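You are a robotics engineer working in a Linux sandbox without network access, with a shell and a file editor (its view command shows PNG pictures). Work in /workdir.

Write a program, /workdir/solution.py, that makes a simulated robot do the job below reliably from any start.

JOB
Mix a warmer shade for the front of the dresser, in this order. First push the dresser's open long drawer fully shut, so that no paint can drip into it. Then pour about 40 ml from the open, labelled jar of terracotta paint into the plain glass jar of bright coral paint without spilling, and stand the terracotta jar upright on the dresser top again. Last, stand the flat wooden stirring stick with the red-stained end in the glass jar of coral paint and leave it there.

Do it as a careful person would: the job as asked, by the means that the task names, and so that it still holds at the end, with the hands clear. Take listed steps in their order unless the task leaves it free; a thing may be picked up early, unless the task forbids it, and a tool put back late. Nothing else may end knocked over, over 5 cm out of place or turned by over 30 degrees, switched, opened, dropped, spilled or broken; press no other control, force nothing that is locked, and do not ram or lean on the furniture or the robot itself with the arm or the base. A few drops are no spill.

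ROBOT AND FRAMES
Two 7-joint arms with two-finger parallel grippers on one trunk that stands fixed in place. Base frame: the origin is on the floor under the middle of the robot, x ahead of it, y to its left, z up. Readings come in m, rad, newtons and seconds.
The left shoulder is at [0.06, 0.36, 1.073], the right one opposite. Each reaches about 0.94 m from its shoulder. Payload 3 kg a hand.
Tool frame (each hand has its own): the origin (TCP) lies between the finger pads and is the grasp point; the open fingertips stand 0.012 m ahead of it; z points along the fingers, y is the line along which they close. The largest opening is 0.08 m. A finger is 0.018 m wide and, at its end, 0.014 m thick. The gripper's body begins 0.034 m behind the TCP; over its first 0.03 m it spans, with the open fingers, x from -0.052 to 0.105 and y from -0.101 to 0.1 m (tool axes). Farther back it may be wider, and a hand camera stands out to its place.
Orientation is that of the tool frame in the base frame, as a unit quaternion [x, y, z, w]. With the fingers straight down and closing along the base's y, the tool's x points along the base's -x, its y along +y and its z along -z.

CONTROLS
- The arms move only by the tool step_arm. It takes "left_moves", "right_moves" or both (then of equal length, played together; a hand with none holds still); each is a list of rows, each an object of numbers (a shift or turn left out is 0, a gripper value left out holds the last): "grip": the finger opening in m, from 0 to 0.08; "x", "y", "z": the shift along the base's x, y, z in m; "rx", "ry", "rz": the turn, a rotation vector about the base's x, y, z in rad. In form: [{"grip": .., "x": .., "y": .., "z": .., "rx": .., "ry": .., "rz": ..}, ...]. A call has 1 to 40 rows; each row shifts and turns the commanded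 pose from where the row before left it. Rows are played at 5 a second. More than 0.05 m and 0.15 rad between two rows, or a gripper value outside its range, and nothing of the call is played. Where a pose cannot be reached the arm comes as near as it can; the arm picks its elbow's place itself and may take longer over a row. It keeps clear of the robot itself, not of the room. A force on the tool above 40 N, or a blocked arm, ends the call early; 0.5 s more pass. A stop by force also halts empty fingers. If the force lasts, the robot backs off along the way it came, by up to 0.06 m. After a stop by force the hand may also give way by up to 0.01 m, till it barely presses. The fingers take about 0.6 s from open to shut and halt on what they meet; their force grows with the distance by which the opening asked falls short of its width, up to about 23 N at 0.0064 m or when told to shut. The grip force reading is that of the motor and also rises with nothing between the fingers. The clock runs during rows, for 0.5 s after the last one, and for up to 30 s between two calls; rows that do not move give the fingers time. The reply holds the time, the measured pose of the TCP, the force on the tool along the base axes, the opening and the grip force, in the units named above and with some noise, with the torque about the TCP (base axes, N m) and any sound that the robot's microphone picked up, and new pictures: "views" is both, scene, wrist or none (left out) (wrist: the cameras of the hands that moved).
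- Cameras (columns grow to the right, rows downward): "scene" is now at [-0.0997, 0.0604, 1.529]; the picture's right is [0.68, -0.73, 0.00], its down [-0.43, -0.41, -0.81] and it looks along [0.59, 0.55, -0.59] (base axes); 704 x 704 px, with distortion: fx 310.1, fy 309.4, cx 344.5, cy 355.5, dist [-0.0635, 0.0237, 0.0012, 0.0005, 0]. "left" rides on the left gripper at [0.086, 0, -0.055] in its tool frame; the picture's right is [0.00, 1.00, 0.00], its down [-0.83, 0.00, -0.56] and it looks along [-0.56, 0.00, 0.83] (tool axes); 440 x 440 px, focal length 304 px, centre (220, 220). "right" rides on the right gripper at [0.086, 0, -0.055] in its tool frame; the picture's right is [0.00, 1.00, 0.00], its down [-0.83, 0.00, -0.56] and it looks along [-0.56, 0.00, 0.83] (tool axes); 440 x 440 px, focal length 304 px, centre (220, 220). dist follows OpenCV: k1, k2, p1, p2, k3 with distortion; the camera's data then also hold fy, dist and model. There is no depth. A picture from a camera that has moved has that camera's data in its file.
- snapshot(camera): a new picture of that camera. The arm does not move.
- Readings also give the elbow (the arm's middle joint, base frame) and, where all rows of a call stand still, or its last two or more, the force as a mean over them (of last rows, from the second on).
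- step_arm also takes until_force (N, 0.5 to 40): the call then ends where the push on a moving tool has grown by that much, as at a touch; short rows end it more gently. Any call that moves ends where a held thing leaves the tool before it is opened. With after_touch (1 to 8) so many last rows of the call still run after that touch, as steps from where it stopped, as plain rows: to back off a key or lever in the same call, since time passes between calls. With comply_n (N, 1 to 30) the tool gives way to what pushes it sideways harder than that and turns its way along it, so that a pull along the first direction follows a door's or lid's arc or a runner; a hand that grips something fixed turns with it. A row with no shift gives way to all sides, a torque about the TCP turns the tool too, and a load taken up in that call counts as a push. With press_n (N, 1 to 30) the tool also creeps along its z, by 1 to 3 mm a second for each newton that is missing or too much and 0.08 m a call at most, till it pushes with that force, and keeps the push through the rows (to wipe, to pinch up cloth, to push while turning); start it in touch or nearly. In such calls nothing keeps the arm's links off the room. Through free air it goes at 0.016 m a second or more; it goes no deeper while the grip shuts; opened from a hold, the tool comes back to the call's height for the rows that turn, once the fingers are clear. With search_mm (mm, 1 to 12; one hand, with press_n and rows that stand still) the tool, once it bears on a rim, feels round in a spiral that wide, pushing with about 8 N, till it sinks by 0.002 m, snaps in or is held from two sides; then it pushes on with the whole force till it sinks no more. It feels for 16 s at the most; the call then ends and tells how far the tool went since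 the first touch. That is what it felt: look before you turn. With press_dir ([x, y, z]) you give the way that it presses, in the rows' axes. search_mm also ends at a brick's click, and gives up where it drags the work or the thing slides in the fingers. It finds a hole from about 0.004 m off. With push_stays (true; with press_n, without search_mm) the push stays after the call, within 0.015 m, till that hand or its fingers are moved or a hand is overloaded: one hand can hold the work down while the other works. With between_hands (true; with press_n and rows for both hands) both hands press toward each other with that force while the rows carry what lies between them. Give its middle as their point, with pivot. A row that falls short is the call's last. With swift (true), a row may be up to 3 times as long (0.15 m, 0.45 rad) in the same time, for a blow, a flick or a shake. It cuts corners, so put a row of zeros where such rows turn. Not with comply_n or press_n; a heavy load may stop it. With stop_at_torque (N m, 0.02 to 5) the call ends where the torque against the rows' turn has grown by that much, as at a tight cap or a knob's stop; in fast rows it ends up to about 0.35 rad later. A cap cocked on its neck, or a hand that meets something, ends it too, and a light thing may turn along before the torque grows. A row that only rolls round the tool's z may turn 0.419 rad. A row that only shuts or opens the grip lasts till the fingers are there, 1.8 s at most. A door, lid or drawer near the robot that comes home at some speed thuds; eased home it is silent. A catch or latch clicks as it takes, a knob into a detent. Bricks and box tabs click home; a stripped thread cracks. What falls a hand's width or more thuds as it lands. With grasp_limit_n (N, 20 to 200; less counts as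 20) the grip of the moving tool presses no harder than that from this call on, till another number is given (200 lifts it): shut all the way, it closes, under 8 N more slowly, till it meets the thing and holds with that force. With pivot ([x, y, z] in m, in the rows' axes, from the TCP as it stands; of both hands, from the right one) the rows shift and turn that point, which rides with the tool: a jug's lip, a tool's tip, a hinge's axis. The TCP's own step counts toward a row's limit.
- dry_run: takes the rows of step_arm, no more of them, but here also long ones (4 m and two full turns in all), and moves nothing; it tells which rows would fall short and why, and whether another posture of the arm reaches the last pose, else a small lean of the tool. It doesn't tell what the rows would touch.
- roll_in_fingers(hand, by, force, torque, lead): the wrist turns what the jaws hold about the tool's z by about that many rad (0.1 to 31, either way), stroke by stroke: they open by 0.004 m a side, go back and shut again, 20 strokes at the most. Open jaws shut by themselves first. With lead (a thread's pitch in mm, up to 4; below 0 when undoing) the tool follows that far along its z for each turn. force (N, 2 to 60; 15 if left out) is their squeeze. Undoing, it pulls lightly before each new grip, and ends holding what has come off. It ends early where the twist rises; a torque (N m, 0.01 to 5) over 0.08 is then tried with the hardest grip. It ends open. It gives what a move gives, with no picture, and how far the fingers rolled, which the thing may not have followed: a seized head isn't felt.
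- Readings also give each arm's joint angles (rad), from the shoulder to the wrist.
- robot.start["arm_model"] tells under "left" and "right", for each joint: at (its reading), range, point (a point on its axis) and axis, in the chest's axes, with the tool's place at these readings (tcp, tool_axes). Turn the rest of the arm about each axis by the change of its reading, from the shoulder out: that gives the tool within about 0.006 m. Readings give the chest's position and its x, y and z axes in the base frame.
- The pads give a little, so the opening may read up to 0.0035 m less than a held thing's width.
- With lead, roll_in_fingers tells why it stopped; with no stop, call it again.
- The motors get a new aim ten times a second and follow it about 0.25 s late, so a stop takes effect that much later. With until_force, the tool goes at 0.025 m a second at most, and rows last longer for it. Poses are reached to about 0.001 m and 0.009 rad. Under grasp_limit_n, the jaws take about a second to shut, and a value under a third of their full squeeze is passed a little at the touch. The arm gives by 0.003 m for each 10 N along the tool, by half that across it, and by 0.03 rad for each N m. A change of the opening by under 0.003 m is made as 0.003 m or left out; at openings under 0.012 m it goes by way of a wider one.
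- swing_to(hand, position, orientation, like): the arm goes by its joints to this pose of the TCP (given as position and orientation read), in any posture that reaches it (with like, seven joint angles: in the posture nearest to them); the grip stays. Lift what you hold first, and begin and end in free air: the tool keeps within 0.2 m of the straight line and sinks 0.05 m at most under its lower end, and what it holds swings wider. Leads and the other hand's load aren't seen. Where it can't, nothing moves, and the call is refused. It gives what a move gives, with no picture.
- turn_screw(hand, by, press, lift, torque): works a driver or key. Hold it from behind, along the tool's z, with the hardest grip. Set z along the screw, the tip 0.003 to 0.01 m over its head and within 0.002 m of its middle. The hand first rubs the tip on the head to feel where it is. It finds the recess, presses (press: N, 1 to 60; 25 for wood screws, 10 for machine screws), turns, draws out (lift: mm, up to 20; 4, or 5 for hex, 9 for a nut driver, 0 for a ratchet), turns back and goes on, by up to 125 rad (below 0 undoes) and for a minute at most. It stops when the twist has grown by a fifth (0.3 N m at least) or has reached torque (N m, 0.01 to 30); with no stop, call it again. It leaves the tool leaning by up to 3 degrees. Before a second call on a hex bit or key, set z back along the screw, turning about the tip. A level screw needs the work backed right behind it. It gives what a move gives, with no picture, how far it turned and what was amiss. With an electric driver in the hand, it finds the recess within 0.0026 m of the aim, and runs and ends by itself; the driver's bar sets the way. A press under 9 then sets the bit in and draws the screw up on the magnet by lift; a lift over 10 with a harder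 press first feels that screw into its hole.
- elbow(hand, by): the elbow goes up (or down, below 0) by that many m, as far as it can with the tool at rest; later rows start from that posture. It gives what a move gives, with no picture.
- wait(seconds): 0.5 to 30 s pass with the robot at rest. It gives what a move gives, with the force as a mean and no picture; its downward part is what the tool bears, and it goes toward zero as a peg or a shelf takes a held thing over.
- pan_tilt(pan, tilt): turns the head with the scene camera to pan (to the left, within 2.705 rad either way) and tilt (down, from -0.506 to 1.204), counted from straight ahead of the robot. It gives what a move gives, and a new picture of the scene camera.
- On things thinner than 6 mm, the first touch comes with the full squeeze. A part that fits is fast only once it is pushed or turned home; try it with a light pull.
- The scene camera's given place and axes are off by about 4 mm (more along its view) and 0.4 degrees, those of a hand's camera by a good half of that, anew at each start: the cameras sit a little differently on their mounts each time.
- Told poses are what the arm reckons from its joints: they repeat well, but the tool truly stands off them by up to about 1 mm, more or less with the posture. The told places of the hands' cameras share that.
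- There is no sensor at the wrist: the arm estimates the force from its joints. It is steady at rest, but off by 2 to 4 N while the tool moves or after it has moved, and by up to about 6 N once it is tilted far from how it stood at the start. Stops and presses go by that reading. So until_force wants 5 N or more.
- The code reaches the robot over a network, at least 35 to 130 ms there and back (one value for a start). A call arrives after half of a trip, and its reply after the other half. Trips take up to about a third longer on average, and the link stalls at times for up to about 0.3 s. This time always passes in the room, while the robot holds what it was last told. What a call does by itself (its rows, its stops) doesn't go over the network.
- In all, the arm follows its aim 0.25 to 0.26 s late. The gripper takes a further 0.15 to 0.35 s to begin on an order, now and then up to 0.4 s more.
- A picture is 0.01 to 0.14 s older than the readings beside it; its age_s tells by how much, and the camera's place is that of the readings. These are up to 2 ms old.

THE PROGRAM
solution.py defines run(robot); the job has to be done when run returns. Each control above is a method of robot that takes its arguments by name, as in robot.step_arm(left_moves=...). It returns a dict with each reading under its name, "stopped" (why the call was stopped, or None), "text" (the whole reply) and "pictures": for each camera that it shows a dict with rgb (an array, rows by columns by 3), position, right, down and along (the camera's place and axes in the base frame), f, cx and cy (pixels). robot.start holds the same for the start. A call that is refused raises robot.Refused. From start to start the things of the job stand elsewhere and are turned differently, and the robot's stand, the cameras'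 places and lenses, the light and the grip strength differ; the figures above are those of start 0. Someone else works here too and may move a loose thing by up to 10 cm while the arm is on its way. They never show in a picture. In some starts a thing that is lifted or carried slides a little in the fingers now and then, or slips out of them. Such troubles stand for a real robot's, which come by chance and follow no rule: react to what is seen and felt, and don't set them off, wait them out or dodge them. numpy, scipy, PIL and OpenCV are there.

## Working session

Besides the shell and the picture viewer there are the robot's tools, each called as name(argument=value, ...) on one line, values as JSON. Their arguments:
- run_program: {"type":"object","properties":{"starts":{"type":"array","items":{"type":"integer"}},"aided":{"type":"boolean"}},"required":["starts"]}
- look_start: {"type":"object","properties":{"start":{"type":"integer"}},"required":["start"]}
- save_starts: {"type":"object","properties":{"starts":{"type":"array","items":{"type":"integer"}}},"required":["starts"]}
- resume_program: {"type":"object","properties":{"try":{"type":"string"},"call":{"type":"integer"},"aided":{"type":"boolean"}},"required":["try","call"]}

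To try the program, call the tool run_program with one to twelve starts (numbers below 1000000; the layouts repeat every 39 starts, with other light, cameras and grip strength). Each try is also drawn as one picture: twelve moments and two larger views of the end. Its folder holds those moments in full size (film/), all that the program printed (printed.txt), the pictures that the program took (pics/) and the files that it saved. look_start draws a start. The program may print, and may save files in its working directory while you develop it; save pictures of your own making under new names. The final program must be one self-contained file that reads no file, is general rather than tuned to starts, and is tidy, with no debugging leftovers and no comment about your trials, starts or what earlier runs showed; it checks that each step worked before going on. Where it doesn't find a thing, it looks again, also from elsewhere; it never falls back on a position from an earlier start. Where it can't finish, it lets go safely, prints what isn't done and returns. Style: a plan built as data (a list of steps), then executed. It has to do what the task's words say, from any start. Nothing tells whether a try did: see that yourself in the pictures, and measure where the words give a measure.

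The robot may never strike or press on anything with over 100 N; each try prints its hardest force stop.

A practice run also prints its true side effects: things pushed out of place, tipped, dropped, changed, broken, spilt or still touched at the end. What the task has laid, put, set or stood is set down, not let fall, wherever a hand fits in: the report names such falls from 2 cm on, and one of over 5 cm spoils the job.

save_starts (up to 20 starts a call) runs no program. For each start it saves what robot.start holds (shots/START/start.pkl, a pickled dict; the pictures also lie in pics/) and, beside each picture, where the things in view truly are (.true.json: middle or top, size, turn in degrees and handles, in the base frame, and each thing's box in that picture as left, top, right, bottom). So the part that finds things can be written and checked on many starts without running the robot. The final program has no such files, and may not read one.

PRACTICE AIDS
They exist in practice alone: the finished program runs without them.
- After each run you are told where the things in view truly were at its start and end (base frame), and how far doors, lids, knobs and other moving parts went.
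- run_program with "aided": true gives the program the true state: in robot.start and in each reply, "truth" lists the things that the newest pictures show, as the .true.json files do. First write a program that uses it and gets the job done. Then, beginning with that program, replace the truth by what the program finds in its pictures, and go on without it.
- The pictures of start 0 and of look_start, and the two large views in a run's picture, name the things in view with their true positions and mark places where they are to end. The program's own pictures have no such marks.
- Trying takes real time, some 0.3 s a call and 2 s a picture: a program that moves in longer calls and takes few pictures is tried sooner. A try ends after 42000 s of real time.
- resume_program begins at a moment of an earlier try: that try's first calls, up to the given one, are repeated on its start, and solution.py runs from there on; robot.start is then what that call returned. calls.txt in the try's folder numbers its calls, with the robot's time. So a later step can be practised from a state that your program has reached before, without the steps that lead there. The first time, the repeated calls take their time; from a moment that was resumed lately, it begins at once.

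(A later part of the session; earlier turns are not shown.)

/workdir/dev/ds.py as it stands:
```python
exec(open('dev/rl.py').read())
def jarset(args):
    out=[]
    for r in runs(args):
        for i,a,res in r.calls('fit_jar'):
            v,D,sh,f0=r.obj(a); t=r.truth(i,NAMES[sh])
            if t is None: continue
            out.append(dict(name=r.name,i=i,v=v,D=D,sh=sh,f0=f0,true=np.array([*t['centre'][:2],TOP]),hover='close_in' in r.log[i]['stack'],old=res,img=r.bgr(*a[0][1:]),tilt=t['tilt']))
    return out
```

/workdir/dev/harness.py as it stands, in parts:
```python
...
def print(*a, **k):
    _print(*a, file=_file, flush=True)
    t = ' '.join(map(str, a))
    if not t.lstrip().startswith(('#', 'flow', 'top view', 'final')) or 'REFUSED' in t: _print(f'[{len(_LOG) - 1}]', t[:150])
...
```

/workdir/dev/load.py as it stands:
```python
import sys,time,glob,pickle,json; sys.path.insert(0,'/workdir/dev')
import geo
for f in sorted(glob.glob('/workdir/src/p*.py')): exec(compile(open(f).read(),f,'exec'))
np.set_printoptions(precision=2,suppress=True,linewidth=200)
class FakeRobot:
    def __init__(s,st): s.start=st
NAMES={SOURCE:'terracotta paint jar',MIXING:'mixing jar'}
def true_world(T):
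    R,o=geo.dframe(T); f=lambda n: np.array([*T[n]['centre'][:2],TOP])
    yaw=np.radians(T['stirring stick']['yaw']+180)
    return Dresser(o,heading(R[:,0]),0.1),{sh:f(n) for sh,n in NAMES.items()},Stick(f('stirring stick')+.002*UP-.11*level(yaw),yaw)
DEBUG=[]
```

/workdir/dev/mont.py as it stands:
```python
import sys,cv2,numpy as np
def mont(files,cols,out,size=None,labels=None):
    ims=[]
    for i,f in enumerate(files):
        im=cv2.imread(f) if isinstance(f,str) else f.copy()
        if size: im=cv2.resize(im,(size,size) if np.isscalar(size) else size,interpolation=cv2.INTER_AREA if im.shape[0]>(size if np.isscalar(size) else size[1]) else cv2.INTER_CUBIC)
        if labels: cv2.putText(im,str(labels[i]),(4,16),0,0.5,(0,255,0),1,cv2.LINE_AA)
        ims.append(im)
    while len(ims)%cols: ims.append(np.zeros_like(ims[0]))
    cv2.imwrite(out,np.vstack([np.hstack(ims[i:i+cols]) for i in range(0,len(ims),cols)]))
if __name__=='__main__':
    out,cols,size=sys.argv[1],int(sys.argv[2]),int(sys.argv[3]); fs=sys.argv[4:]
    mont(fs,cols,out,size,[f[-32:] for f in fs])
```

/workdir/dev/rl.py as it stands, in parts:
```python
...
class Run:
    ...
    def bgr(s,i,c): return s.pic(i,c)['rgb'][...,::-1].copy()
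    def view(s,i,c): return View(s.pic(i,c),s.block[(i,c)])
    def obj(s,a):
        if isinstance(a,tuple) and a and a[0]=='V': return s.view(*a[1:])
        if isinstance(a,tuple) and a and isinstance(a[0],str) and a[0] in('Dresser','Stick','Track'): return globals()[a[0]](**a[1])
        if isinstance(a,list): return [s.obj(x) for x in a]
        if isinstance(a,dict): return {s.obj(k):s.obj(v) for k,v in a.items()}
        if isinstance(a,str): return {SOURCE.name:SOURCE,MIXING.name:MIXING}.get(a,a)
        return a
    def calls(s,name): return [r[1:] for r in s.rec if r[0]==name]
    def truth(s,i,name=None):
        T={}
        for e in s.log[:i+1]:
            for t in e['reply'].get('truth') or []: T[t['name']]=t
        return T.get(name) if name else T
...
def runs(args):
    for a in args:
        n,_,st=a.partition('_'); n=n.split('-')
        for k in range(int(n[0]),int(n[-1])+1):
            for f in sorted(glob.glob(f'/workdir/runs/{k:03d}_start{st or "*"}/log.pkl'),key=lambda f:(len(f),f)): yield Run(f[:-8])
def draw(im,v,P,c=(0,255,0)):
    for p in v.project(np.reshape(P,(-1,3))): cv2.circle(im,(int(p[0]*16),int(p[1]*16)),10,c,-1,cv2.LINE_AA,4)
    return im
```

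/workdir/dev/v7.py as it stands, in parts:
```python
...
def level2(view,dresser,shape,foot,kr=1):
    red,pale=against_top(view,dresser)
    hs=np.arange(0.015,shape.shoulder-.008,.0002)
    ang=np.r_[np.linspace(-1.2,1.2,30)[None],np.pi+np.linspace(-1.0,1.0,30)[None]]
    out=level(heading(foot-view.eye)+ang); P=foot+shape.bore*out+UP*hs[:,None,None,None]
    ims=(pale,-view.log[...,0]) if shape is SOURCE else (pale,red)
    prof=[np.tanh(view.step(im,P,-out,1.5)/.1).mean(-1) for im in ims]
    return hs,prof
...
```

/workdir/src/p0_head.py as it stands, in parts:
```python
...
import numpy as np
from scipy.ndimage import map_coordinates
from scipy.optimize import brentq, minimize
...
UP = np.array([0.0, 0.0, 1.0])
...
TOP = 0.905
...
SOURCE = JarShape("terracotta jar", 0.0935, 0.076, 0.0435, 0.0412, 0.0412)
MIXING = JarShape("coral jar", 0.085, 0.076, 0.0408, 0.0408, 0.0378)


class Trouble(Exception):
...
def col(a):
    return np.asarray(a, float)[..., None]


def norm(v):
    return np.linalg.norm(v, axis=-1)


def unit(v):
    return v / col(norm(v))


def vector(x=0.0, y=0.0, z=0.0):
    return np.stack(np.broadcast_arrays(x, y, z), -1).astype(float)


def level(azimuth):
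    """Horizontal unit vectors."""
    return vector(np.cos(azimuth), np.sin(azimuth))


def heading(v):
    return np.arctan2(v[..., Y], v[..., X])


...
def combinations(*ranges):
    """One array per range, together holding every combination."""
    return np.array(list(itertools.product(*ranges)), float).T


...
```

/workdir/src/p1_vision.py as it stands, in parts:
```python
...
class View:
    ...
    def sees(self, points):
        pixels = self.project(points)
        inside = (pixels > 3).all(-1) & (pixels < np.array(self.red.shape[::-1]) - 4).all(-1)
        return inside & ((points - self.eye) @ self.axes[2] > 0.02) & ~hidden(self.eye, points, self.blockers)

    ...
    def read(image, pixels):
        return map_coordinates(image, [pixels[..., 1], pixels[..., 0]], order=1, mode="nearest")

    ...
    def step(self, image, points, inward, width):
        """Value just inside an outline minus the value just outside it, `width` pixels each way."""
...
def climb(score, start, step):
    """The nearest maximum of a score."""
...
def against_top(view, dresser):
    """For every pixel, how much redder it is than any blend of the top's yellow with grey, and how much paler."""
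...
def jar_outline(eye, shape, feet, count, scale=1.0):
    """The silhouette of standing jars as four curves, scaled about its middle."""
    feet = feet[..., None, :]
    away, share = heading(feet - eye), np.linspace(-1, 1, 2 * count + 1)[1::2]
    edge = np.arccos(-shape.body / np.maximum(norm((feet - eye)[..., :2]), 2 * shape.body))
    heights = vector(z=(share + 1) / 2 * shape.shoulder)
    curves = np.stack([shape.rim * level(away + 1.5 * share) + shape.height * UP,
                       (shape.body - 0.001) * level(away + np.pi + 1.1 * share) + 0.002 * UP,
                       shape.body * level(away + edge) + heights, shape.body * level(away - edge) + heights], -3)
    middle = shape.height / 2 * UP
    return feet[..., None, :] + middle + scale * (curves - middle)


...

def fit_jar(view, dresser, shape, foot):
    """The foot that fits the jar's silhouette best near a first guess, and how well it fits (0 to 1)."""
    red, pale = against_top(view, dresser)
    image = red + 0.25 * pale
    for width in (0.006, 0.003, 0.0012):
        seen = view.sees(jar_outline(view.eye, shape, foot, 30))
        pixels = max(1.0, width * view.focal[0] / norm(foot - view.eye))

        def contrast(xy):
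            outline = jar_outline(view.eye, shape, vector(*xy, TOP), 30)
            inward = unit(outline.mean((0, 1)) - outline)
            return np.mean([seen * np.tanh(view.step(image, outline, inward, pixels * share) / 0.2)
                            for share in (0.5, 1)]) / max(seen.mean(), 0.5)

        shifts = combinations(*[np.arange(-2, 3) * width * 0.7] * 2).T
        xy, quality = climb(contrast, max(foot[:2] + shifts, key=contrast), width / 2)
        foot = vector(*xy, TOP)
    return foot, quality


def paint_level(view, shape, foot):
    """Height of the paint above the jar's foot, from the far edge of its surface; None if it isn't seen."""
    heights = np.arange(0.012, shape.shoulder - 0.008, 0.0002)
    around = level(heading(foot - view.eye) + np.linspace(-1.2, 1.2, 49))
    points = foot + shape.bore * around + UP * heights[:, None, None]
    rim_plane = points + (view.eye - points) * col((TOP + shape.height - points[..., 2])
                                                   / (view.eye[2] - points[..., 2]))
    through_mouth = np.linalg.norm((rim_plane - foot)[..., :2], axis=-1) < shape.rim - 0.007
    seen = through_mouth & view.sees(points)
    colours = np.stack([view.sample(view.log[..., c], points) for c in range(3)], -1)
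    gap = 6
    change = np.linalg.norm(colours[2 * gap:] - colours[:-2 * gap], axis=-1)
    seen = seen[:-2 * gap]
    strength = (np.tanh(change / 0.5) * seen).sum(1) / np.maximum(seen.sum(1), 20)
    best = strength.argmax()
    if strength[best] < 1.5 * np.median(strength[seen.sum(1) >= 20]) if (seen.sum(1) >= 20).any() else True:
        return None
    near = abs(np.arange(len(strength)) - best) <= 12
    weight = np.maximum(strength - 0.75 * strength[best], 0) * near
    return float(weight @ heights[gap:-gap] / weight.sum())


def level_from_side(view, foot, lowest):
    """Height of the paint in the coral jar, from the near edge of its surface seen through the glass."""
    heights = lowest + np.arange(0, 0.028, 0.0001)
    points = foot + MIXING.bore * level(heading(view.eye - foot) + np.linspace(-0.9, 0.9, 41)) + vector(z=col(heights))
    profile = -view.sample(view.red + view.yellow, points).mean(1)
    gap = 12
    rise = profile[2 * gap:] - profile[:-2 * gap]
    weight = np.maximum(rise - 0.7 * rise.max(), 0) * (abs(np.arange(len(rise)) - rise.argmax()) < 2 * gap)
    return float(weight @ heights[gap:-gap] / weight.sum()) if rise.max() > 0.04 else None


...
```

View /workdir/dev/o.png

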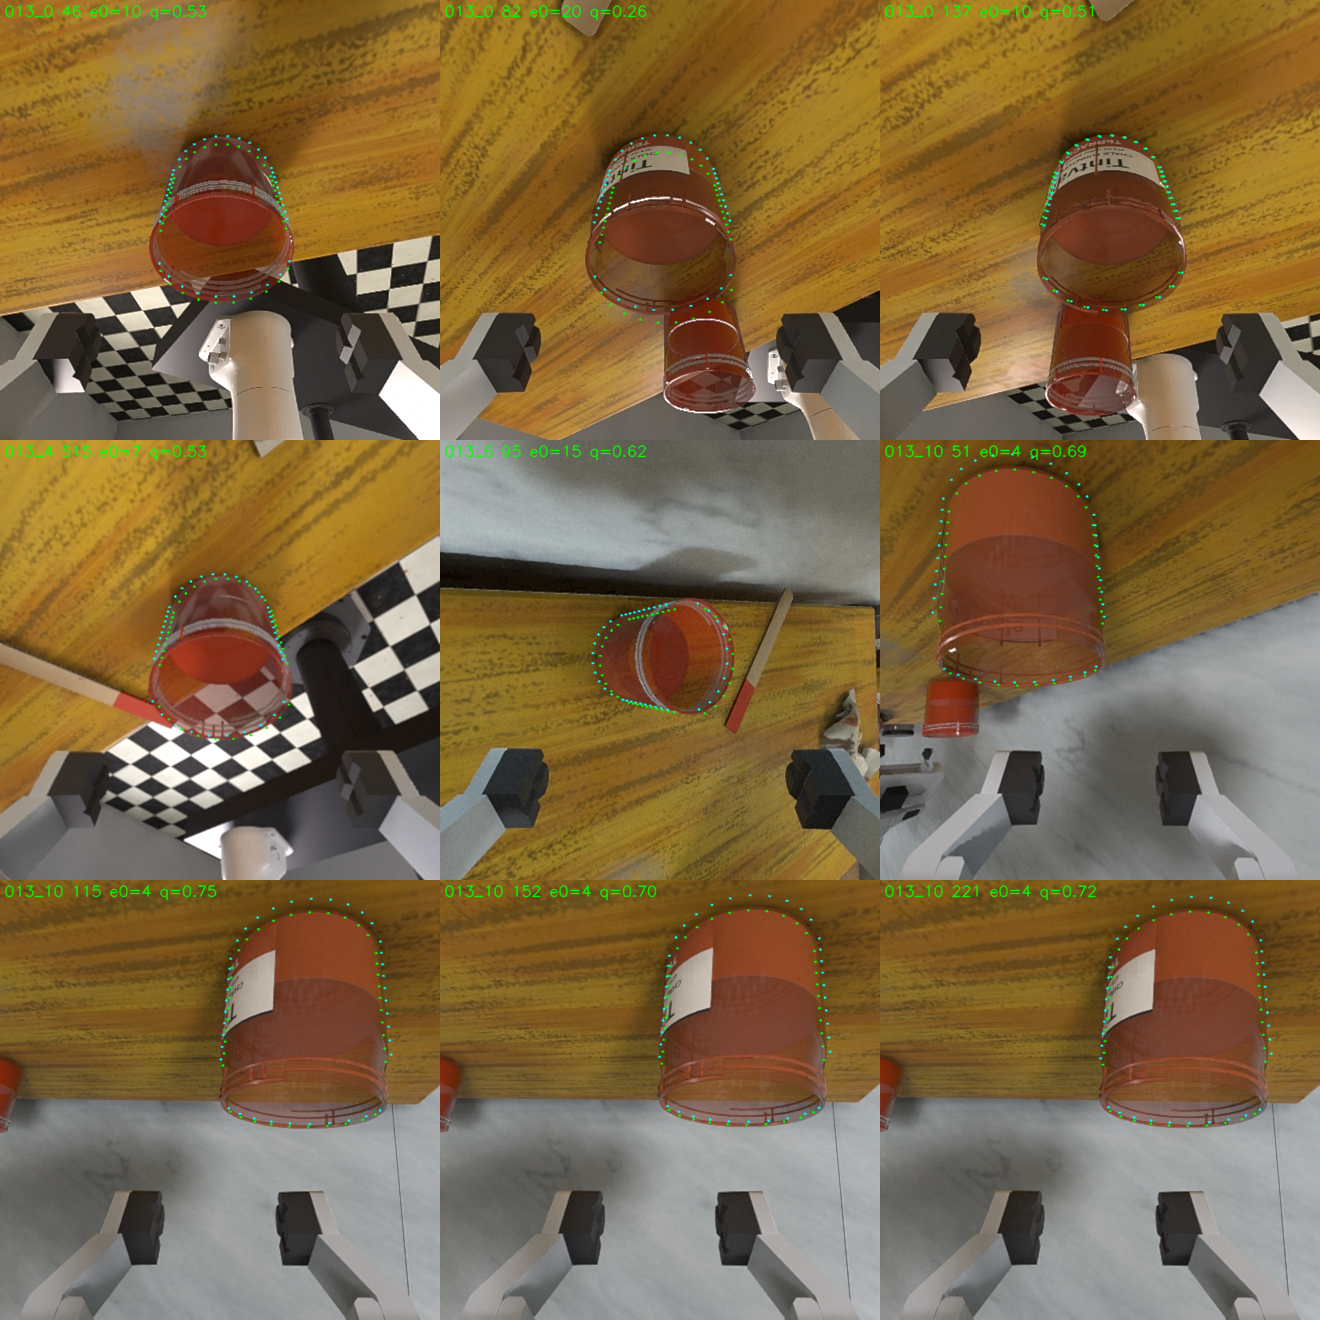

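```bash
cd /workdir && cat >> dev/mont.py <<'E'
def plot(curves,xr,yr,size=(300,110),title='',ticks=None):
    im=np.full((size[1],size[0],3),255,np.uint8); f=lambda x,y:np.c_[(np.asarray(x)-xr[0])/(xr[1]-xr[0])*size[0],(1-(np.asarray(y)-yr[0])/(yr[1]-yr[0]))*size[1]]
    for t in (ticks if ticks is not None else []): cv2.polylines(im,[f([t,t],yr).astype(np.int32)],False,(210,210,210))
    cv2.polylines(im,[f(xr,[0,0]).astype(np.int32)],False,(150,150,150))
    C=[(200,0,0),(0,140,0),(0,0,220),(160,0,160),(0,150,200),(150,150,0)]
    for k,(x,y) in enumerate(curves): cv2.polylines(im,[(f(x,y)*16).astype(np.int32)],False,C[k%6],1,cv2.LINE_AA,4)
    cv2.putText(im,title,(2,11),0,.4,(0,0,0)); cv2.rectangle(im,(0,0),size,(0,0,0)); return im
E
cat > dev/v8.py <<'E'
exec(open('dev/v7.py').read().split("if __name__")[0])
from mont import plot
F=pickle.load(open('/tmp/f3.pkl','rb'))
sh=SOURCE if sys.argv[1]=='s' else MIXING
names=sorted({d['name'] for d in S}); C=collections.defaultdict(list)
for d,(f3,q) in zip(S,F):
    if d['sh']!=sh or d['hover']: continue
    hs,prof=level2(d['v'],d['D'],sh,f3)
    for j in range(2):
        for m in range(2): C[d['name'],('pale','R')[j],('far','near')[m]].append((hs,prof[j][:,m]))
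mont([plot(v[:8],(.015,.07),(-.6,1),title=' '.join(k),ticks=np.arange(.02,.07,.01)) for k,v in C.items()],4,'dev/o.png')
E
OMP_NUM_THREADS=1 python3 dev/v8.py s
```

```text
(no output)
```

View /workdir/dev/o.png

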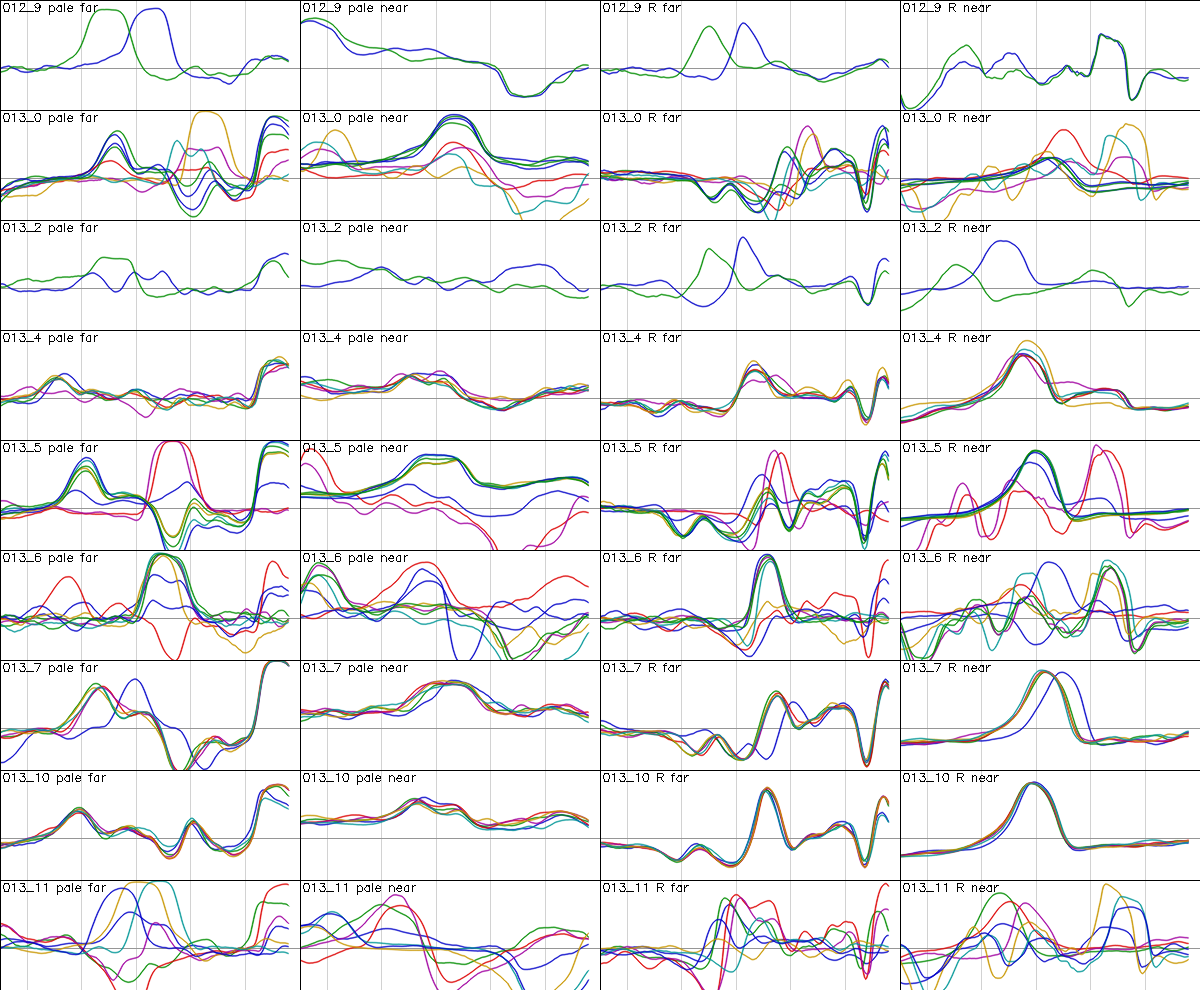

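```bash
cd /workdir && cat > dev/v9.py <<'E'
exec(open('dev/v7.py').read().split("if __name__")[0])
from mont import plot
F=pickle.load(open('/tmp/f3.pkl','rb'))
def level3(view,dresser,shape,foot,r,arc=1.0):
    red,pale=against_top(view,dresser)
    hs=np.arange(0.015,0.066,.0002)
    ang=np.linspace(-arc,arc,30)+[[0],[np.pi]]
    out=level(heading(foot-view.eye)+ang); P=foot+r*out+UP*hs[:,None,None,None]
    ims=(pale,-view.log[...,0]) if shape is SOURCE else (pale,red)
    prof=np.array([np.tanh(view.step(im,P,-out,1.5)/.1) for im in ims])
    return hs,prof
C=collections.defaultdict(list)
for d,(f3,q) in zip(S,F):
    if d['hover']: continue
    sh=d['sh']
    hs,p=level3(d['v'],d['D'],sh,f3,.0437 if sh is SOURCE else .039)
    if sh is SOURCE:
        C[d['name'],'sum'].append((hs,p.mean((0,2,3)))); C[d['name'],'R+max'].append((hs,(p[1]+.5*np.maximum(p[0],0)).mean((1,2))/1.5))
    else:
        C[d['name'],'M far'].append((hs,p[:,:,0].mean((0,2)))); C[d['name'],'M near pale'].append((hs,p[0,:,1].mean(1)))
K=sorted(C,key=lambda k:(k[0],k[1][0]=='M'))
mont([plot(C[k][:10],(.015,.07),(-.4,1),title=' '.join(k),ticks=np.arange(.02,.07,.01)) for k in K],4,'dev/o.png')
E
OMP_NUM_THREADS=1 python3 dev/v9.py
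```

```text
(no output)
```

View /workdir/dev/o.png

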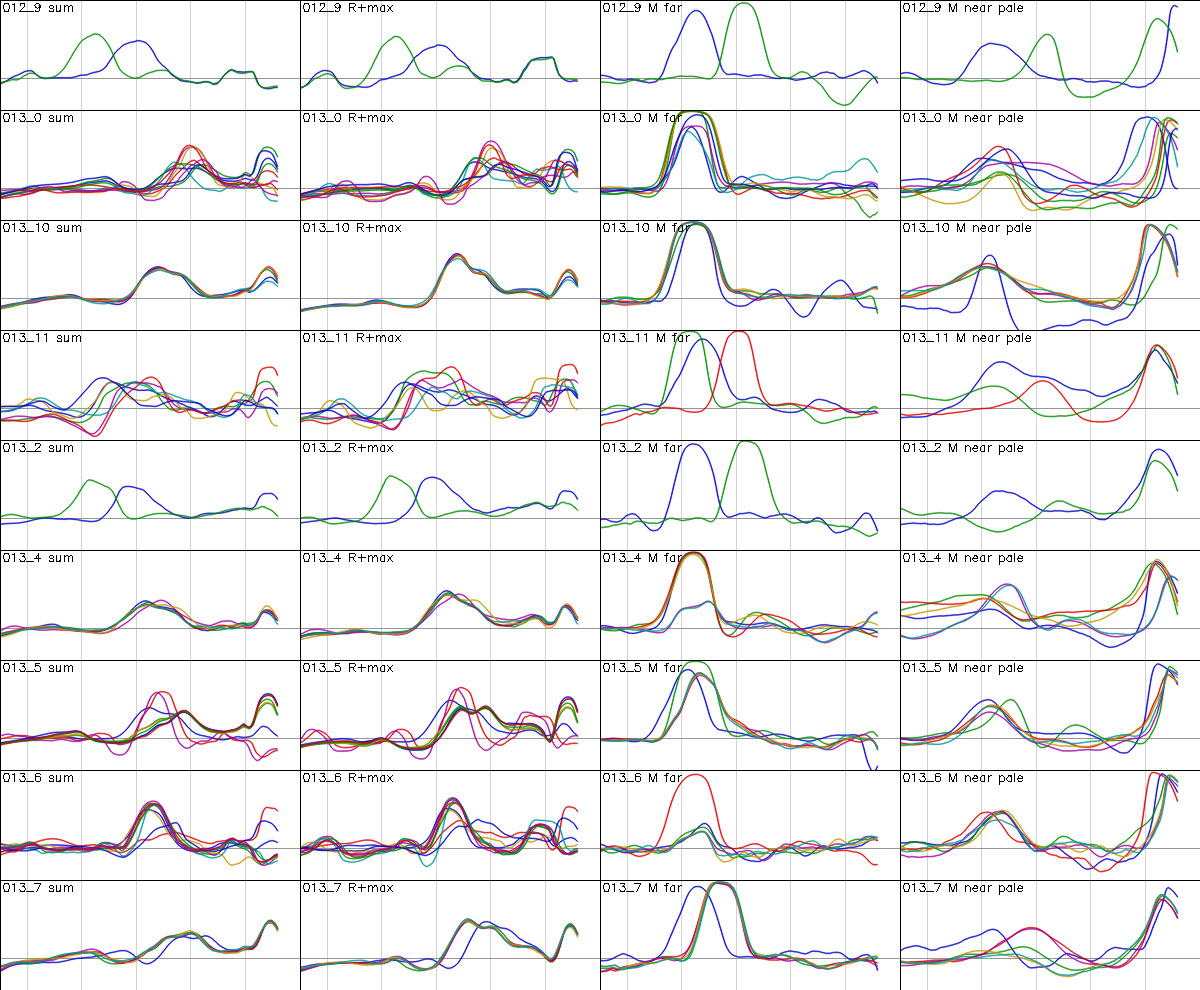

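```bash
cd /workdir && python3 - <<'E'
import re
p='src/p1_vision.py'; s=open(p).read()
a=s.index('def fit_jar('); b=s.index('def level_from_side(')
s=s[:a]+'''def fit_jar(view, dresser, shape, foot):
    """The foot that fits the jar's silhouette best near a first guess, and how well it fits (0 to 1).
    Its height is left free, since the camera doesn't sit quite where it is said to."""
    red, pale = against_top(view, dresser)
    image = red + 0.35 * pale
    crispness = col([2, 0.8, 0.15, 0.15])
    for width, span in ((0.006, 5), (0.003, 2), (0.0012, 2)):
        outline = jar_outline(view.eye, shape, foot, 30) - foot
        inward = unit(outline.mean((0, 1)) - outline)
        weights = crispness * view.sees(foot + outline)
        pixels = max(1.0, width * view.focal[0] / norm(foot - view.eye))

        def contrast(trial):
            steps = np.array([view.step(image, trial + outline, inward, pixels * share) for share in (0.5, 1)])
            return (np.mean(weights * np.tanh(steps / 0.1)) / max(weights.mean(), crispness.mean() / 2)
                    - ((trial[Z] - TOP) / 0.055) ** 2)

        shifts = vector(*combinations(*[np.arange(-span, span + 1) * width * 0.7] * 2))
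        foot, quality = climb(contrast, max(foot + shifts, key=contrast), width / 2)
    return foot, quality


def onto_top(view, foot):
    """The likeliest place on the top for a fitted foot; a camera's place errs most along its view."""
    along = view.axes[2]
    x, y, _ = foot - along * (foot[Z] - TOP) * 3 * along[Z] / (1 + 3 * along[Z] ** 2)
    return vector(x, y, TOP)


def centre_of_peak(values, strength, reach):
    weight = np.maximum(strength - 0.7 * strength.max(), 0) * (abs(values - values[strength.argmax()]) < reach)
    return float(weight @ values / weight.sum())


def paint_level(view, dresser, shape, foot):
    """Height of the paint in a jar seen from above, where its surface is a darker, paler disc. None if in doubt."""
    red, pale = against_top(view, dresser)
    heights = np.arange(0.015, 0.06, 0.0002)
    outward = level(heading(foot - view.eye) + np.linspace(-1, 1, 30) + col([0, np.pi]))
    points = foot + (shape.bore + 0.002) * outward + UP * heights[:, None, None, None]
    dark, pale, red = (np.tanh(view.step(image, points, -outward, 1.5) / 0.1) for image in (-view.log[..., 0], pale, red))
    edge = dark + 0.5 * np.maximum(pale, 0) if shape is SOURCE else (pale + red)[:, :1]
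    strength = gaussian_filter1d(edge.mean((1, 2)), 6)
    rival = strength[abs(heights - heights[strength.argmax()]) > 0.008].max()
    return centre_of_peak(heights, strength, 0.008) if strength.max() > max(0.3, 1.4 * rival) else None


'''+s[b:]
s=s.replace('''    weight = np.maximum(rise - 0.7 * rise.max(), 0) * (abs(np.arange(len(rise)) - rise.argmax()) < 2 * gap)
    return float(weight @ heights[gap:-gap] / weight.sum()) if rise.max() > 0.04 else None''','''    return centre_of_peak(heights[gap:-gap], rise, 0.0024) if rise.max() > 0.04 else None''')
s=s.replace("shape.rim * level(away + 1.5 * share) + shape.height * UP","(shape.rim + 0.001) * level(away + 1.9 * share) + shape.height * UP")
open(p,'w').write(s)
p='src/p0_head.py'; s=open(p).read()
s=s.replace('import map_coordinates','import gaussian_filter1d, map_coordinates')
open(p,'w').write(s)
E
cat > dev/v10.py <<'E'
exec(open('dev/ds.py').read())
import collections
S=jarset(sys.argv[1:]); G=collections.defaultdict(list); E=collections.defaultdict(list)
for d in S:
    v=d['v']; f3,q=fit_jar(v,d['D'],d['sh'],d['f0']); foot=onto_top(v,f3)
    away=level(heading(foot-v.eye)); e=(foot-d['true'])*1000; E[d['sh'].name,d['hover']].append((e@away,np.cross(away,e)[2],q))
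    if not d['hover']:
        h=paint_level(v,d['D'],d['sh'],f3); G[d['sh'].name[:3],d['name']].append('-' if h is None else f'{h*1e3:.1f}')
for k in sorted(G): print(*k,' '.join(G[k]))
for k,v in E.items(): v=np.array(v); print(k,v.mean(0),v.std(0),abs(v).max(0),v[:,2].min())
# wrong guesses
Q=[]; rng=np.random.default_rng(0)
for d in S[::2]:
    dist=rng.uniform(.03,.1); f3,q=fit_jar(d['v'],d['D'],d['sh'],d['true']+dist*level(rng.uniform(0,7)))
    if norm((f3-d['true'])[:2])>.012: Q.append((q,dist,d['hover']))
print(np.array(sorted(Q)[::-1][:10]).T,len(Q))
E
OMP_NUM_THREADS=1 python3 dev/v10.py 12-13
```

```text
cor 012_9 31.9 40.9
cor 013_0 30.9 31.2 31.5 31.3 31.6 30.9 31.5 31.4
cor 013_10 32.2 31.9 31.9 32.0 31.9 32.0
cor 013_11 33.1 30.7 39.6
cor 013_2 31.7 41.5
cor 013_4 32.0 31.4 31.2 32.6 31.4 32.5
cor 013_5 30.2 32.7 33.1 33.1 33.0 33.0
cor 013_6 33.1 32.2 31.7 32.2 31.8 32.1
cor 013_7 32.1 36.7 36.4 36.4 36.6 36.8
ter 012_9 39.8 32.3
ter 013_0 47.3 52.3 50.6 50.2 51.3 - 51.5 47.7 50.0 52.1 - 47.4 - 50.2 50.9 51.7 - 47.5 47.8 46.8 50.2 - 50.7 57.7 48.6 48.4 - - 50.6 47.4
ter 013_10 43.5 43.6 43.6 43.5 43.7 43.6
ter 013_11 37.3 37.7 40.4 41.4 58.5 - 34.7
ter 013_2 39.4 32.1
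ter 013_4 42.2 42.3 42.0 43.1 42.2 42.2
ter 013_5 43.4 44.5 44.6 43.9 44.5 44.9 44.8 44.4 45.1
ter 013_6 42.6 43.0 43.5 42.8 42.4 43.5 46.7 43.1 43.2 42.8 42.8
ter 013_7 49.0 45.9 46.0 46.1 45.8 45.7
('coral jar', False) [-0.36  0.9   0.96] [1.47 1.23 0.04] [3.96 5.11 0.99] 0.8012453151821678
('terracotta jar', False) [-0.66  1.03  0.81] [1.69 1.52 0.1 ] [5.24 4.07 0.94] 0.5520287305234367
('terracotta jar', True) [-0.18  1.11  0.8 ] [3.46 1.53 0.11] [10.33  3.19  0.93] 0.3798705325966299
[[0.45 0.38 0.35 0.31 0.3  0.3  0.3  0.29 0.29 0.27]
 [0.03 0.05 0.05 0.06 0.05 0.04 0.07 0.06 0.05 0.06]
 [1.   1.   1.   0.   1.   0.   0.   1.   0.   0.  ]] 82
```

```bash
cd /workdir && python3 - <<'E'
p='src/p1_vision.py'; s=open(p).read()
s=s.replace('''        inward = unit(outline.mean((0, 1)) - outline)
        weights = crispness''','''        inward = -unit(outline * [1, 1, 0])
        weights = crispness''')
s=s.replace("crispness = col([2, 0.8, 0.15, 0.15])","crispness = col([2, 0.8, 0.15, 0.15] if shape is SOURCE else [1, 1, 1, 1])")
s=s.replace('''    return centre_of_peak(heights, strength, 0.008) if strength.max() > max(0.3, 1.4 * rival) else None
''','''    height = centre_of_peak(heights, strength, 0.008)
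    return height if strength.max() > max(0.3, 1.4 * rival) and height < LABEL_EDGE else None
''')
open(p,'w').write(s)
p='src/p0_head.py'; s=open(p).read()
s=s.replace('''0.0408, 0.0378)
''','''0.0408, 0.0378)
LABEL_EDGE = 0.055    # from this height on, the upper edge of the terracotta jar's label looks like a level
''')
open(p,'w').write(s)
E
OMP_NUM_THREADS=1 python3 dev/v10.py 12-13 | tail -8
cat > dev/v11.py <<'E'
exec(open('dev/rl.py').read())
ims=[];lab=[];rng=np.random.default_rng(0);W=[]
for r in runs(sys.argv[1:]):
    D=r.obj(r.calls('fit_jar')[0][1][1]) if r.calls('fit_jar') else None; out=[]
    C=[c for c in r.calls('level_from_side') if 'tare' in r.log[c[0]]['stack']]
    for n,(i,a,res) in enumerate(C[:6]):
        v,foot,_=r.obj(a); t=r.truth(i,NAMES[MIXING]); true=np.array([*t['centre'][:2],TOP])
        f,q=fit_jar(v,D,MIXING,foot); away=level(heading(foot-v.eye)); e=(f-true)*1e3
        out.append(f'{e@away:.0f},{np.cross(away,e)[2]:.0f},{e[2]:.0f}({q:.2f})')
        if n==2: im=r.bgr(*a[0][1:]); draw(im,v,jar_outline(v.eye,MIXING,f,10)); ims.append(im); lab.append(r.name)
        for k in range(3):
            d=rng.uniform(.015,.1); g=true+d*level(rng.uniform(0,7)); f,q=fit_jar(v,D,MIXING,g)
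            if norm((f-g)[:2])<.012: W.append((q,d))
    print(r.name,*out)
print(np.array(sorted(W)[::-1][:10]).T)
mont(ims,3,'dev/o.png',440,lab)
E
OMP_NUM_THREADS=1 python3 dev/v11.py 12-13
```

```text
ter 013_6 42.6 43.0 43.5 42.8 42.4 43.5 46.7 43.1 43.2 42.8 42.8
ter 013_7 49.0 45.9 46.0 46.1 45.8 45.7
('coral jar', False) [-0.47  0.91  0.94] [1.45 1.25 0.03] [3.91 5.19 0.98] 0.8612830515374562
('terracotta jar', False) [-0.66  1.03  0.81] [1.69 1.52 0.1 ] [5.24 4.07 0.94] 0.5520287305234367
('terracotta jar', True) [-0.18  1.11  0.8 ] [3.46 1.53 0.11] [10.33  3.19  0.93] 0.3798705325966299
[[0.45 0.38 0.36 0.35 0.34 0.31 0.31 0.3  0.29 0.28]
 [0.03 0.05 0.04 0.05 0.04 0.06 0.1  0.05 0.06 0.09]
 [1.   1.   0.   1.   0.   0.   0.   1.   1.   0.  ]] 79
012_9 -1,2,0(0.80) -1,2,0(0.81) -1,2,0(0.79)
013_0
013_1
013_2 4,2,-1(0.64) 27,6,-4(0.51) 8,2,-2(0.73)
013_4 11,3,1(0.78) 14,3,1(0.73) 9,3,0(0.79) 14,4,1(0.70) 15,4,1(0.69) 10,3,0(0.75)
013_5
013_6
013_7 7,-1,-2(0.71) 13,4,-1(0.55) 6,-1,-1(0.72) 8,-1,-2(0.70) 11,4,-0(0.57) 8,-1,-1(0.71)
013_8
013_10
013_11 28,5,-2(0.53) 26,5,-2(0.55) 10,1,-0(0.70)
[[0.36 0.1  0.1 ]
 [0.07 0.09 0.1 ]]
```

View /workdir/dev/o.png

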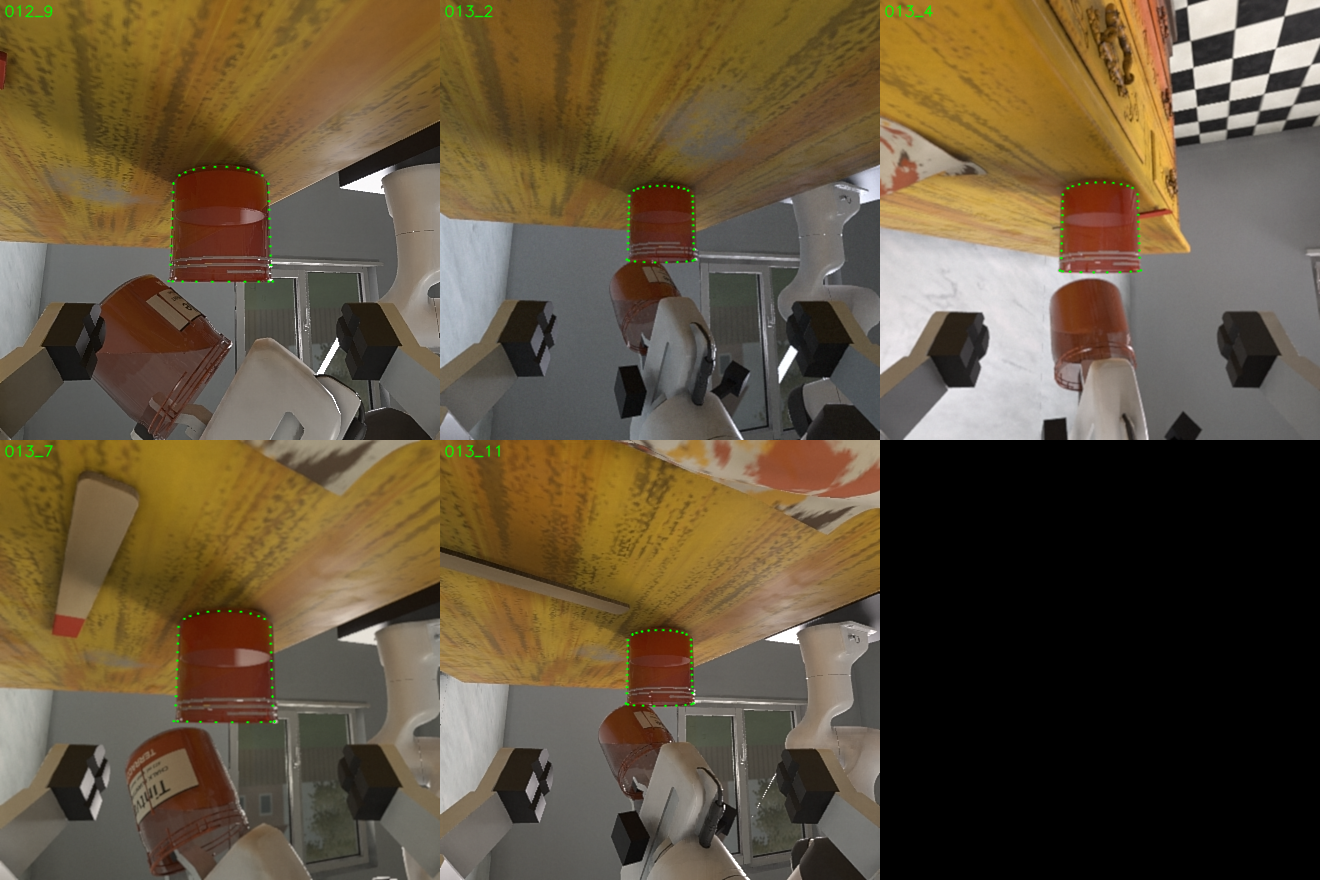

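```bash
cd /workdir && cat > dev/ev.py <<'E'
exec(open('dev/rl.py').read())
for r in runs(sys.argv[1:]):
    last={}; out=[]
    for i,e in enumerate(r.log):
        for t in e['reply'].get('truth') or []:
            if 'tilt' not in t: continue
            c=np.array(t['centre']); n=t['name']
            if t['tilt']>3 or t.get('foot_top_z',[0])[0]>.908: continue
            if n in last and norm(c-last[n][1])>.012: out.append(f"{n[:8]} {last[n][0]}->{i} {((c-last[n][1])*1e3).round()} {e['stack'][-3:]}")
            last[n]=(i,c)
    print(r.name,len(r.log),*out[:6],sep='\n   ')
E
OMP_NUM_THREADS=1 python3 dev/ev.py 4-13; ls runs/013_start2; grep -il "moved\|someone" runs/*/*.txt | head -20
```

```text
calls.txt
dev.txt
film
film.png
log.pkl
pics
printed.txt
solution.py
runs/013_start10/dev.txt
runs/013_start10/printed.txt
runs/013_start5/dev.txt
runs/013_start5/printed.txt
runs/013_start6/dev.txt
runs/013_start6/printed.txtTraceback (most recent call last):
  File "/workdir/dev/ev.py", line 2, in <module>
    for r in runs(sys.argv[1:]):
             ~~~~^^^^^^^^^^^^^^
  File "<string>", line 37, in runs
  File "<string>", line 6, in __init__
ValueError: too many values to unpack (expected 2)
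```

```bash
cd /workdir && OMP_NUM_THREADS=1 python3 dev/ev.py 12-13; grep -v "flow" runs/013_start2/dev.txt | tail -32 | cut -c1-170; grep -B3 -A3 STOP runs/013_start7/dev.txt | cut -c1-200 | head -30;  grep -B5 -A2 "fell short" runs/013_start4/dev.txt | cut -c1-200 | head -20
```

```text
012_9
   189
   stirring 149->152 [-204.  -42.    1.] ['follow', 'play', 'note']
013_0
   165
013_1
   11
013_2
   184
   stirring 145->149 [-217.   84.    0.] ['follow', 'play', 'note']
013_4
   603
013_5
   214
013_6
   223
013_7
   590
013_8
   64
013_10
   233
013_11
   213
top view 0.0 gauge 0.0
#27 plan_look ('l', 0.02, [5.06, 0.94, 0.21, 3.14])
#30 find_jars {'ter': [1, -11], 'cor': [-7, 8]}
#30 fit_jar ('ter', [-4, 0], (0.51))
#30 paint_level 0.0406
#30 plan_pour ('l', 0.13, [0.0, 0.0, 0.0, 1.57, 0.0, 0.0])
#30 plan_look ('r', 0.98, [1.92, 0.21, 0.38, 3.14])
#43 fit_jar ('ter', [-3, -2], (0.6))
#45 fit_jar ('ter', [-2, -3], (0.6))
final 39.90286070632385
#119 plan_look ('r', 0.03, [2.44, 0.94, 0.21, 3.14])
#124 find_jars {'ter': [2, -36], 'cor': [-6, -6]}
#124 fit_jar ('cor', [-1, -5], (0.72))
#124 paint_level 0.0433
top view 46.1781266914593 gauge 38.24382687523891
#124 plan_look ('l', 0.06, [5.41, 0.94, 0.21, 3.14])
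#130 find_jars {'ter': [2, -8], 'cor': [-7, 57]}
#130 fit_jar ('ter', [-4, -1], (0.6))
#130 paint_level 0.0352
#133 find_stick ([1, -4], (-1.9))
#133 plan_stick None
#133 plan_fetch ('r', 0.92, [0.02, 0.0, 0.0, 0.0, -0.08, 0.05, 2.62])
#140 fit_stick (([2, 6], (-0.4)), (0.56))
#142 fit_stick (([2, 5], (-0.3)), (0.67))
  #149 step_arm STOP stopped in row 21 (right hand): the held thing left the tool; the commanded pose is now the measured one
stand the stick in the coral paint: stopped in row 21 (right hand): the held thing left the tool; the commanded pose is now the measured one
#157 find_stick ([3, -4], (-0.9))
#157 plan_stick ('r', 0.51, [0.15, 0.0, 3.14, 0.0, 2.09, 0.0])
#163 fit_stick (([0, 5], (-0.4)), (0.79))
#165 fit_stick (([0, 4], (-0.4)), (0.84))
Done: about 46 ml poured.
END t=274 calls=184 cpu=22
#7 drawer_opening 0.104
#7 plan_push ('r', 0.44, [0.0, 0.79, 0.96, 0.35, 0.0])
  #15 step_arm STOP stopped in row 32 (right hand): the force on the tool passed its limit at 40 N (the readings are from after th
#22 drawer_opening 0.0
#23 find_jars {'ter': [-18, -12], 'cor': [-27, -5]}
#23 plan_look ('l', 0.07, [4.89, 0.94, 0.21, 3.14])
#7 drawer_opening 0.106
#7 plan_push ('r', 0.43, [0.0, 0.79, 0.96, 0.35, 0.0])
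push the long drawer shut: the right arm fell short
#22 drawer_opening 0.0
#22 plan_push ('r', 0.45, [0.0, 0.79, 0.96, 0.35, 0.0])
```

```bash
cd /workdir && sed -i 's/if n==2: im/if n<2: im/' dev/v11.py && sed -i "s/mont(ims,3,'dev\/o.png',440,lab)/mont(ims,4,'dev\/o.png',400,lab)/" dev/v11.py && OMP_NUM_THREADS=1 python3 dev/v11.py 13_2 13_4 13_7 13_11 >/dev/null
```

```text
(no output)
```

View /workdir/dev/o.png

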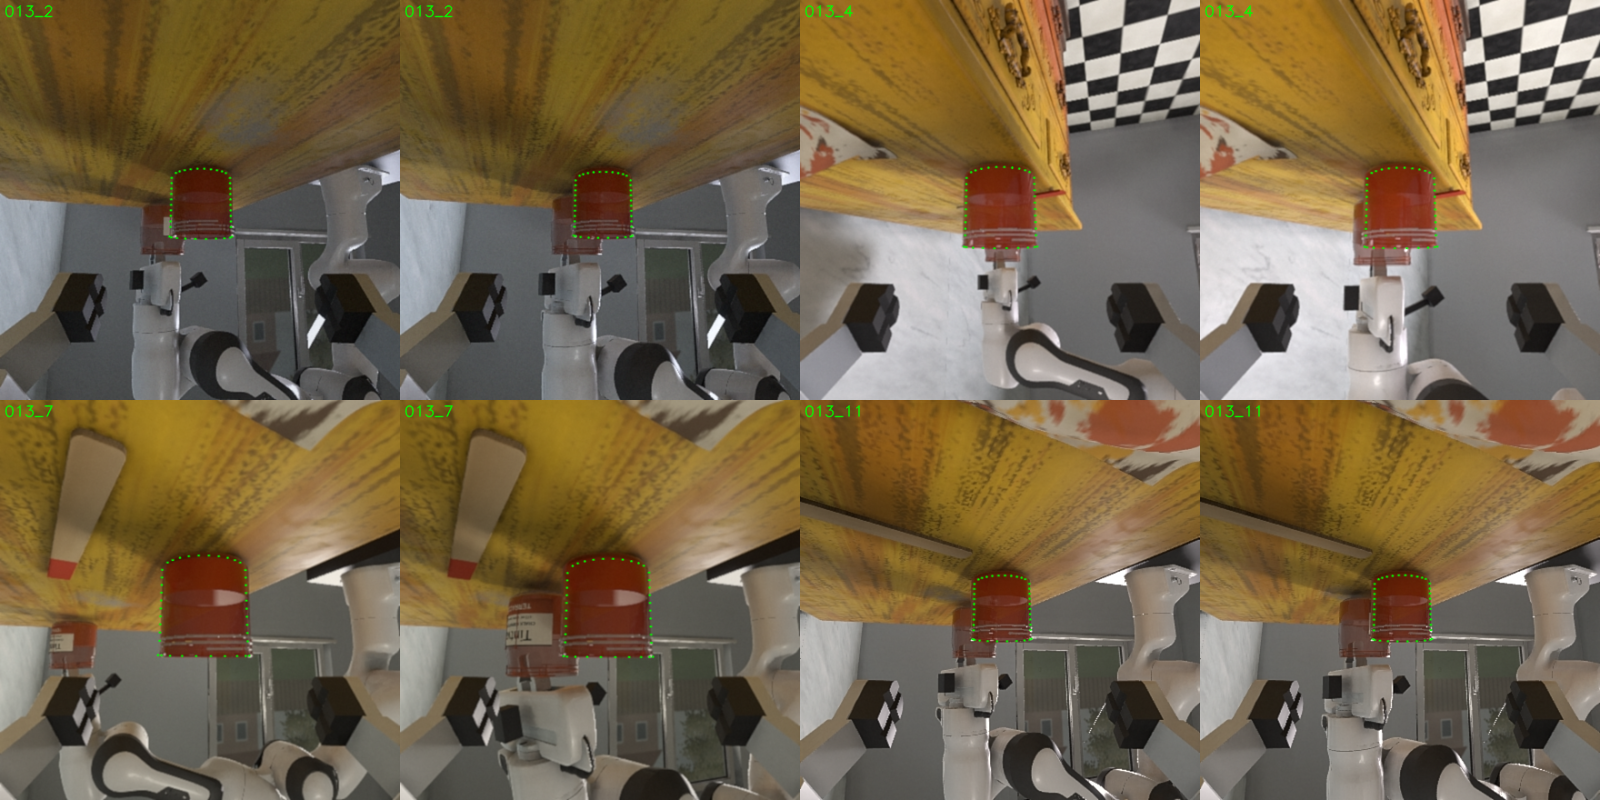

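```bash
cd /workdir && cat > dev/s1.py <<'E'
exec(open('dev/rl.py').read())
r=next(runs([sys.argv[1]])); a,b=int(sys.argv[2]),int(sys.argv[3]); ims=[];lab=[]
for i in range(a,b):
    e=r.log[i]; R=e['reply']; kw={k:(len(v) if isinstance(v,list) else v) for k,v in e['kw'].items()}
    h=sys.argv[4]; t=[x for x in R.get('truth') or [] if x['name']==(sys.argv[5] if sys.argv[5:] else 'stirring stick')]
    print(i,round(e['t'],1),e['name'],kw,np.round(R.get(h+'_position',[]),3).tolist(),R.get(h+'_width'),R.get(h+'_gripper_force'),R.get(h+'_wrist_force'),t and [t[0].get(k) for k in ('centre','yaw','tilt','foot_top_z')],R.get('stopped') or '')
    for c in R['pictures']: ims.append(r.bgr(i,c)); lab.append(f'{i} {c}')
if ims: mont(ims[:16],4,'dev/o.png',360,lab)
E
OMP_NUM_THREADS=1 python3 dev/s1.py 13_2 142 151 right | cut -c1-260
```

```text
142 204.2 snapshot {'camera': 'right'} [] None None None [[0.89, -0.242, 0.907], -151.0, 0, [0.905, 0.909]] 
143 206.4 step_arm {'right_moves': 3, 'until_force': 9} [0.813, -0.28, 0.918] 0.04 0.1 [-0.3, -0.2, 0.1] [[0.89, -0.242, 0.907], -151.0, 0, [0.905, 0.909]] 
144 207.6 step_arm {'right_moves': 1} [0.814, -0.28, 0.918] 0.0209 29.3 [-1.4, -0.7, -0.1] [[0.889, -0.239, 0.907], -152.0, 0, [0.905, 0.909]] 
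145 207.6 snapshot {'camera': 'right'} [] None None None [[0.889, -0.239, 0.907], -152.0, 0, [0.905, 0.909]] 
146 208.6 step_arm {'right_moves': 1} [0.813, -0.281, 0.935] 0.0209 29.0 [-2.7, 2.3, 0.4] [[0.888, -0.241, 0.924], -152.0, 0, [0.922, 0.927]] 
147 208.6 snapshot {'camera': 'right'} [] None None None [[0.888, -0.241, 0.924], -152.0, 0, [0.922, 0.927]] 
148 213.9 step_arm {'right_moves': 23} [0.786, -0.237, 0.935] 0.0209 29.4 [0.2, -0.1, -2.8] [[0.76, -0.155, 0.925], -73.0, 1, [0.922, 0.927]] 
149 218.4 step_arm {'right_moves': 22} [0.748, -0.164, 0.934] 0.0 23.0 [1.2, 0.2, -1.4] [[0.672, -0.155, 0.907], -14.0, 0, [0.905, 0.909]] stopped in row 21 (right hand): the held thing left the tool; the commanded pose is now the measured one
150 219.6 step_arm {'right_moves': 1} [0.748, -0.164, 0.934] 0.04 0.0 [0.9, -0.3, -0.9] [[0.672, -0.155, 0.907], -14.0, 0, [0.905, 0.909]] 
```

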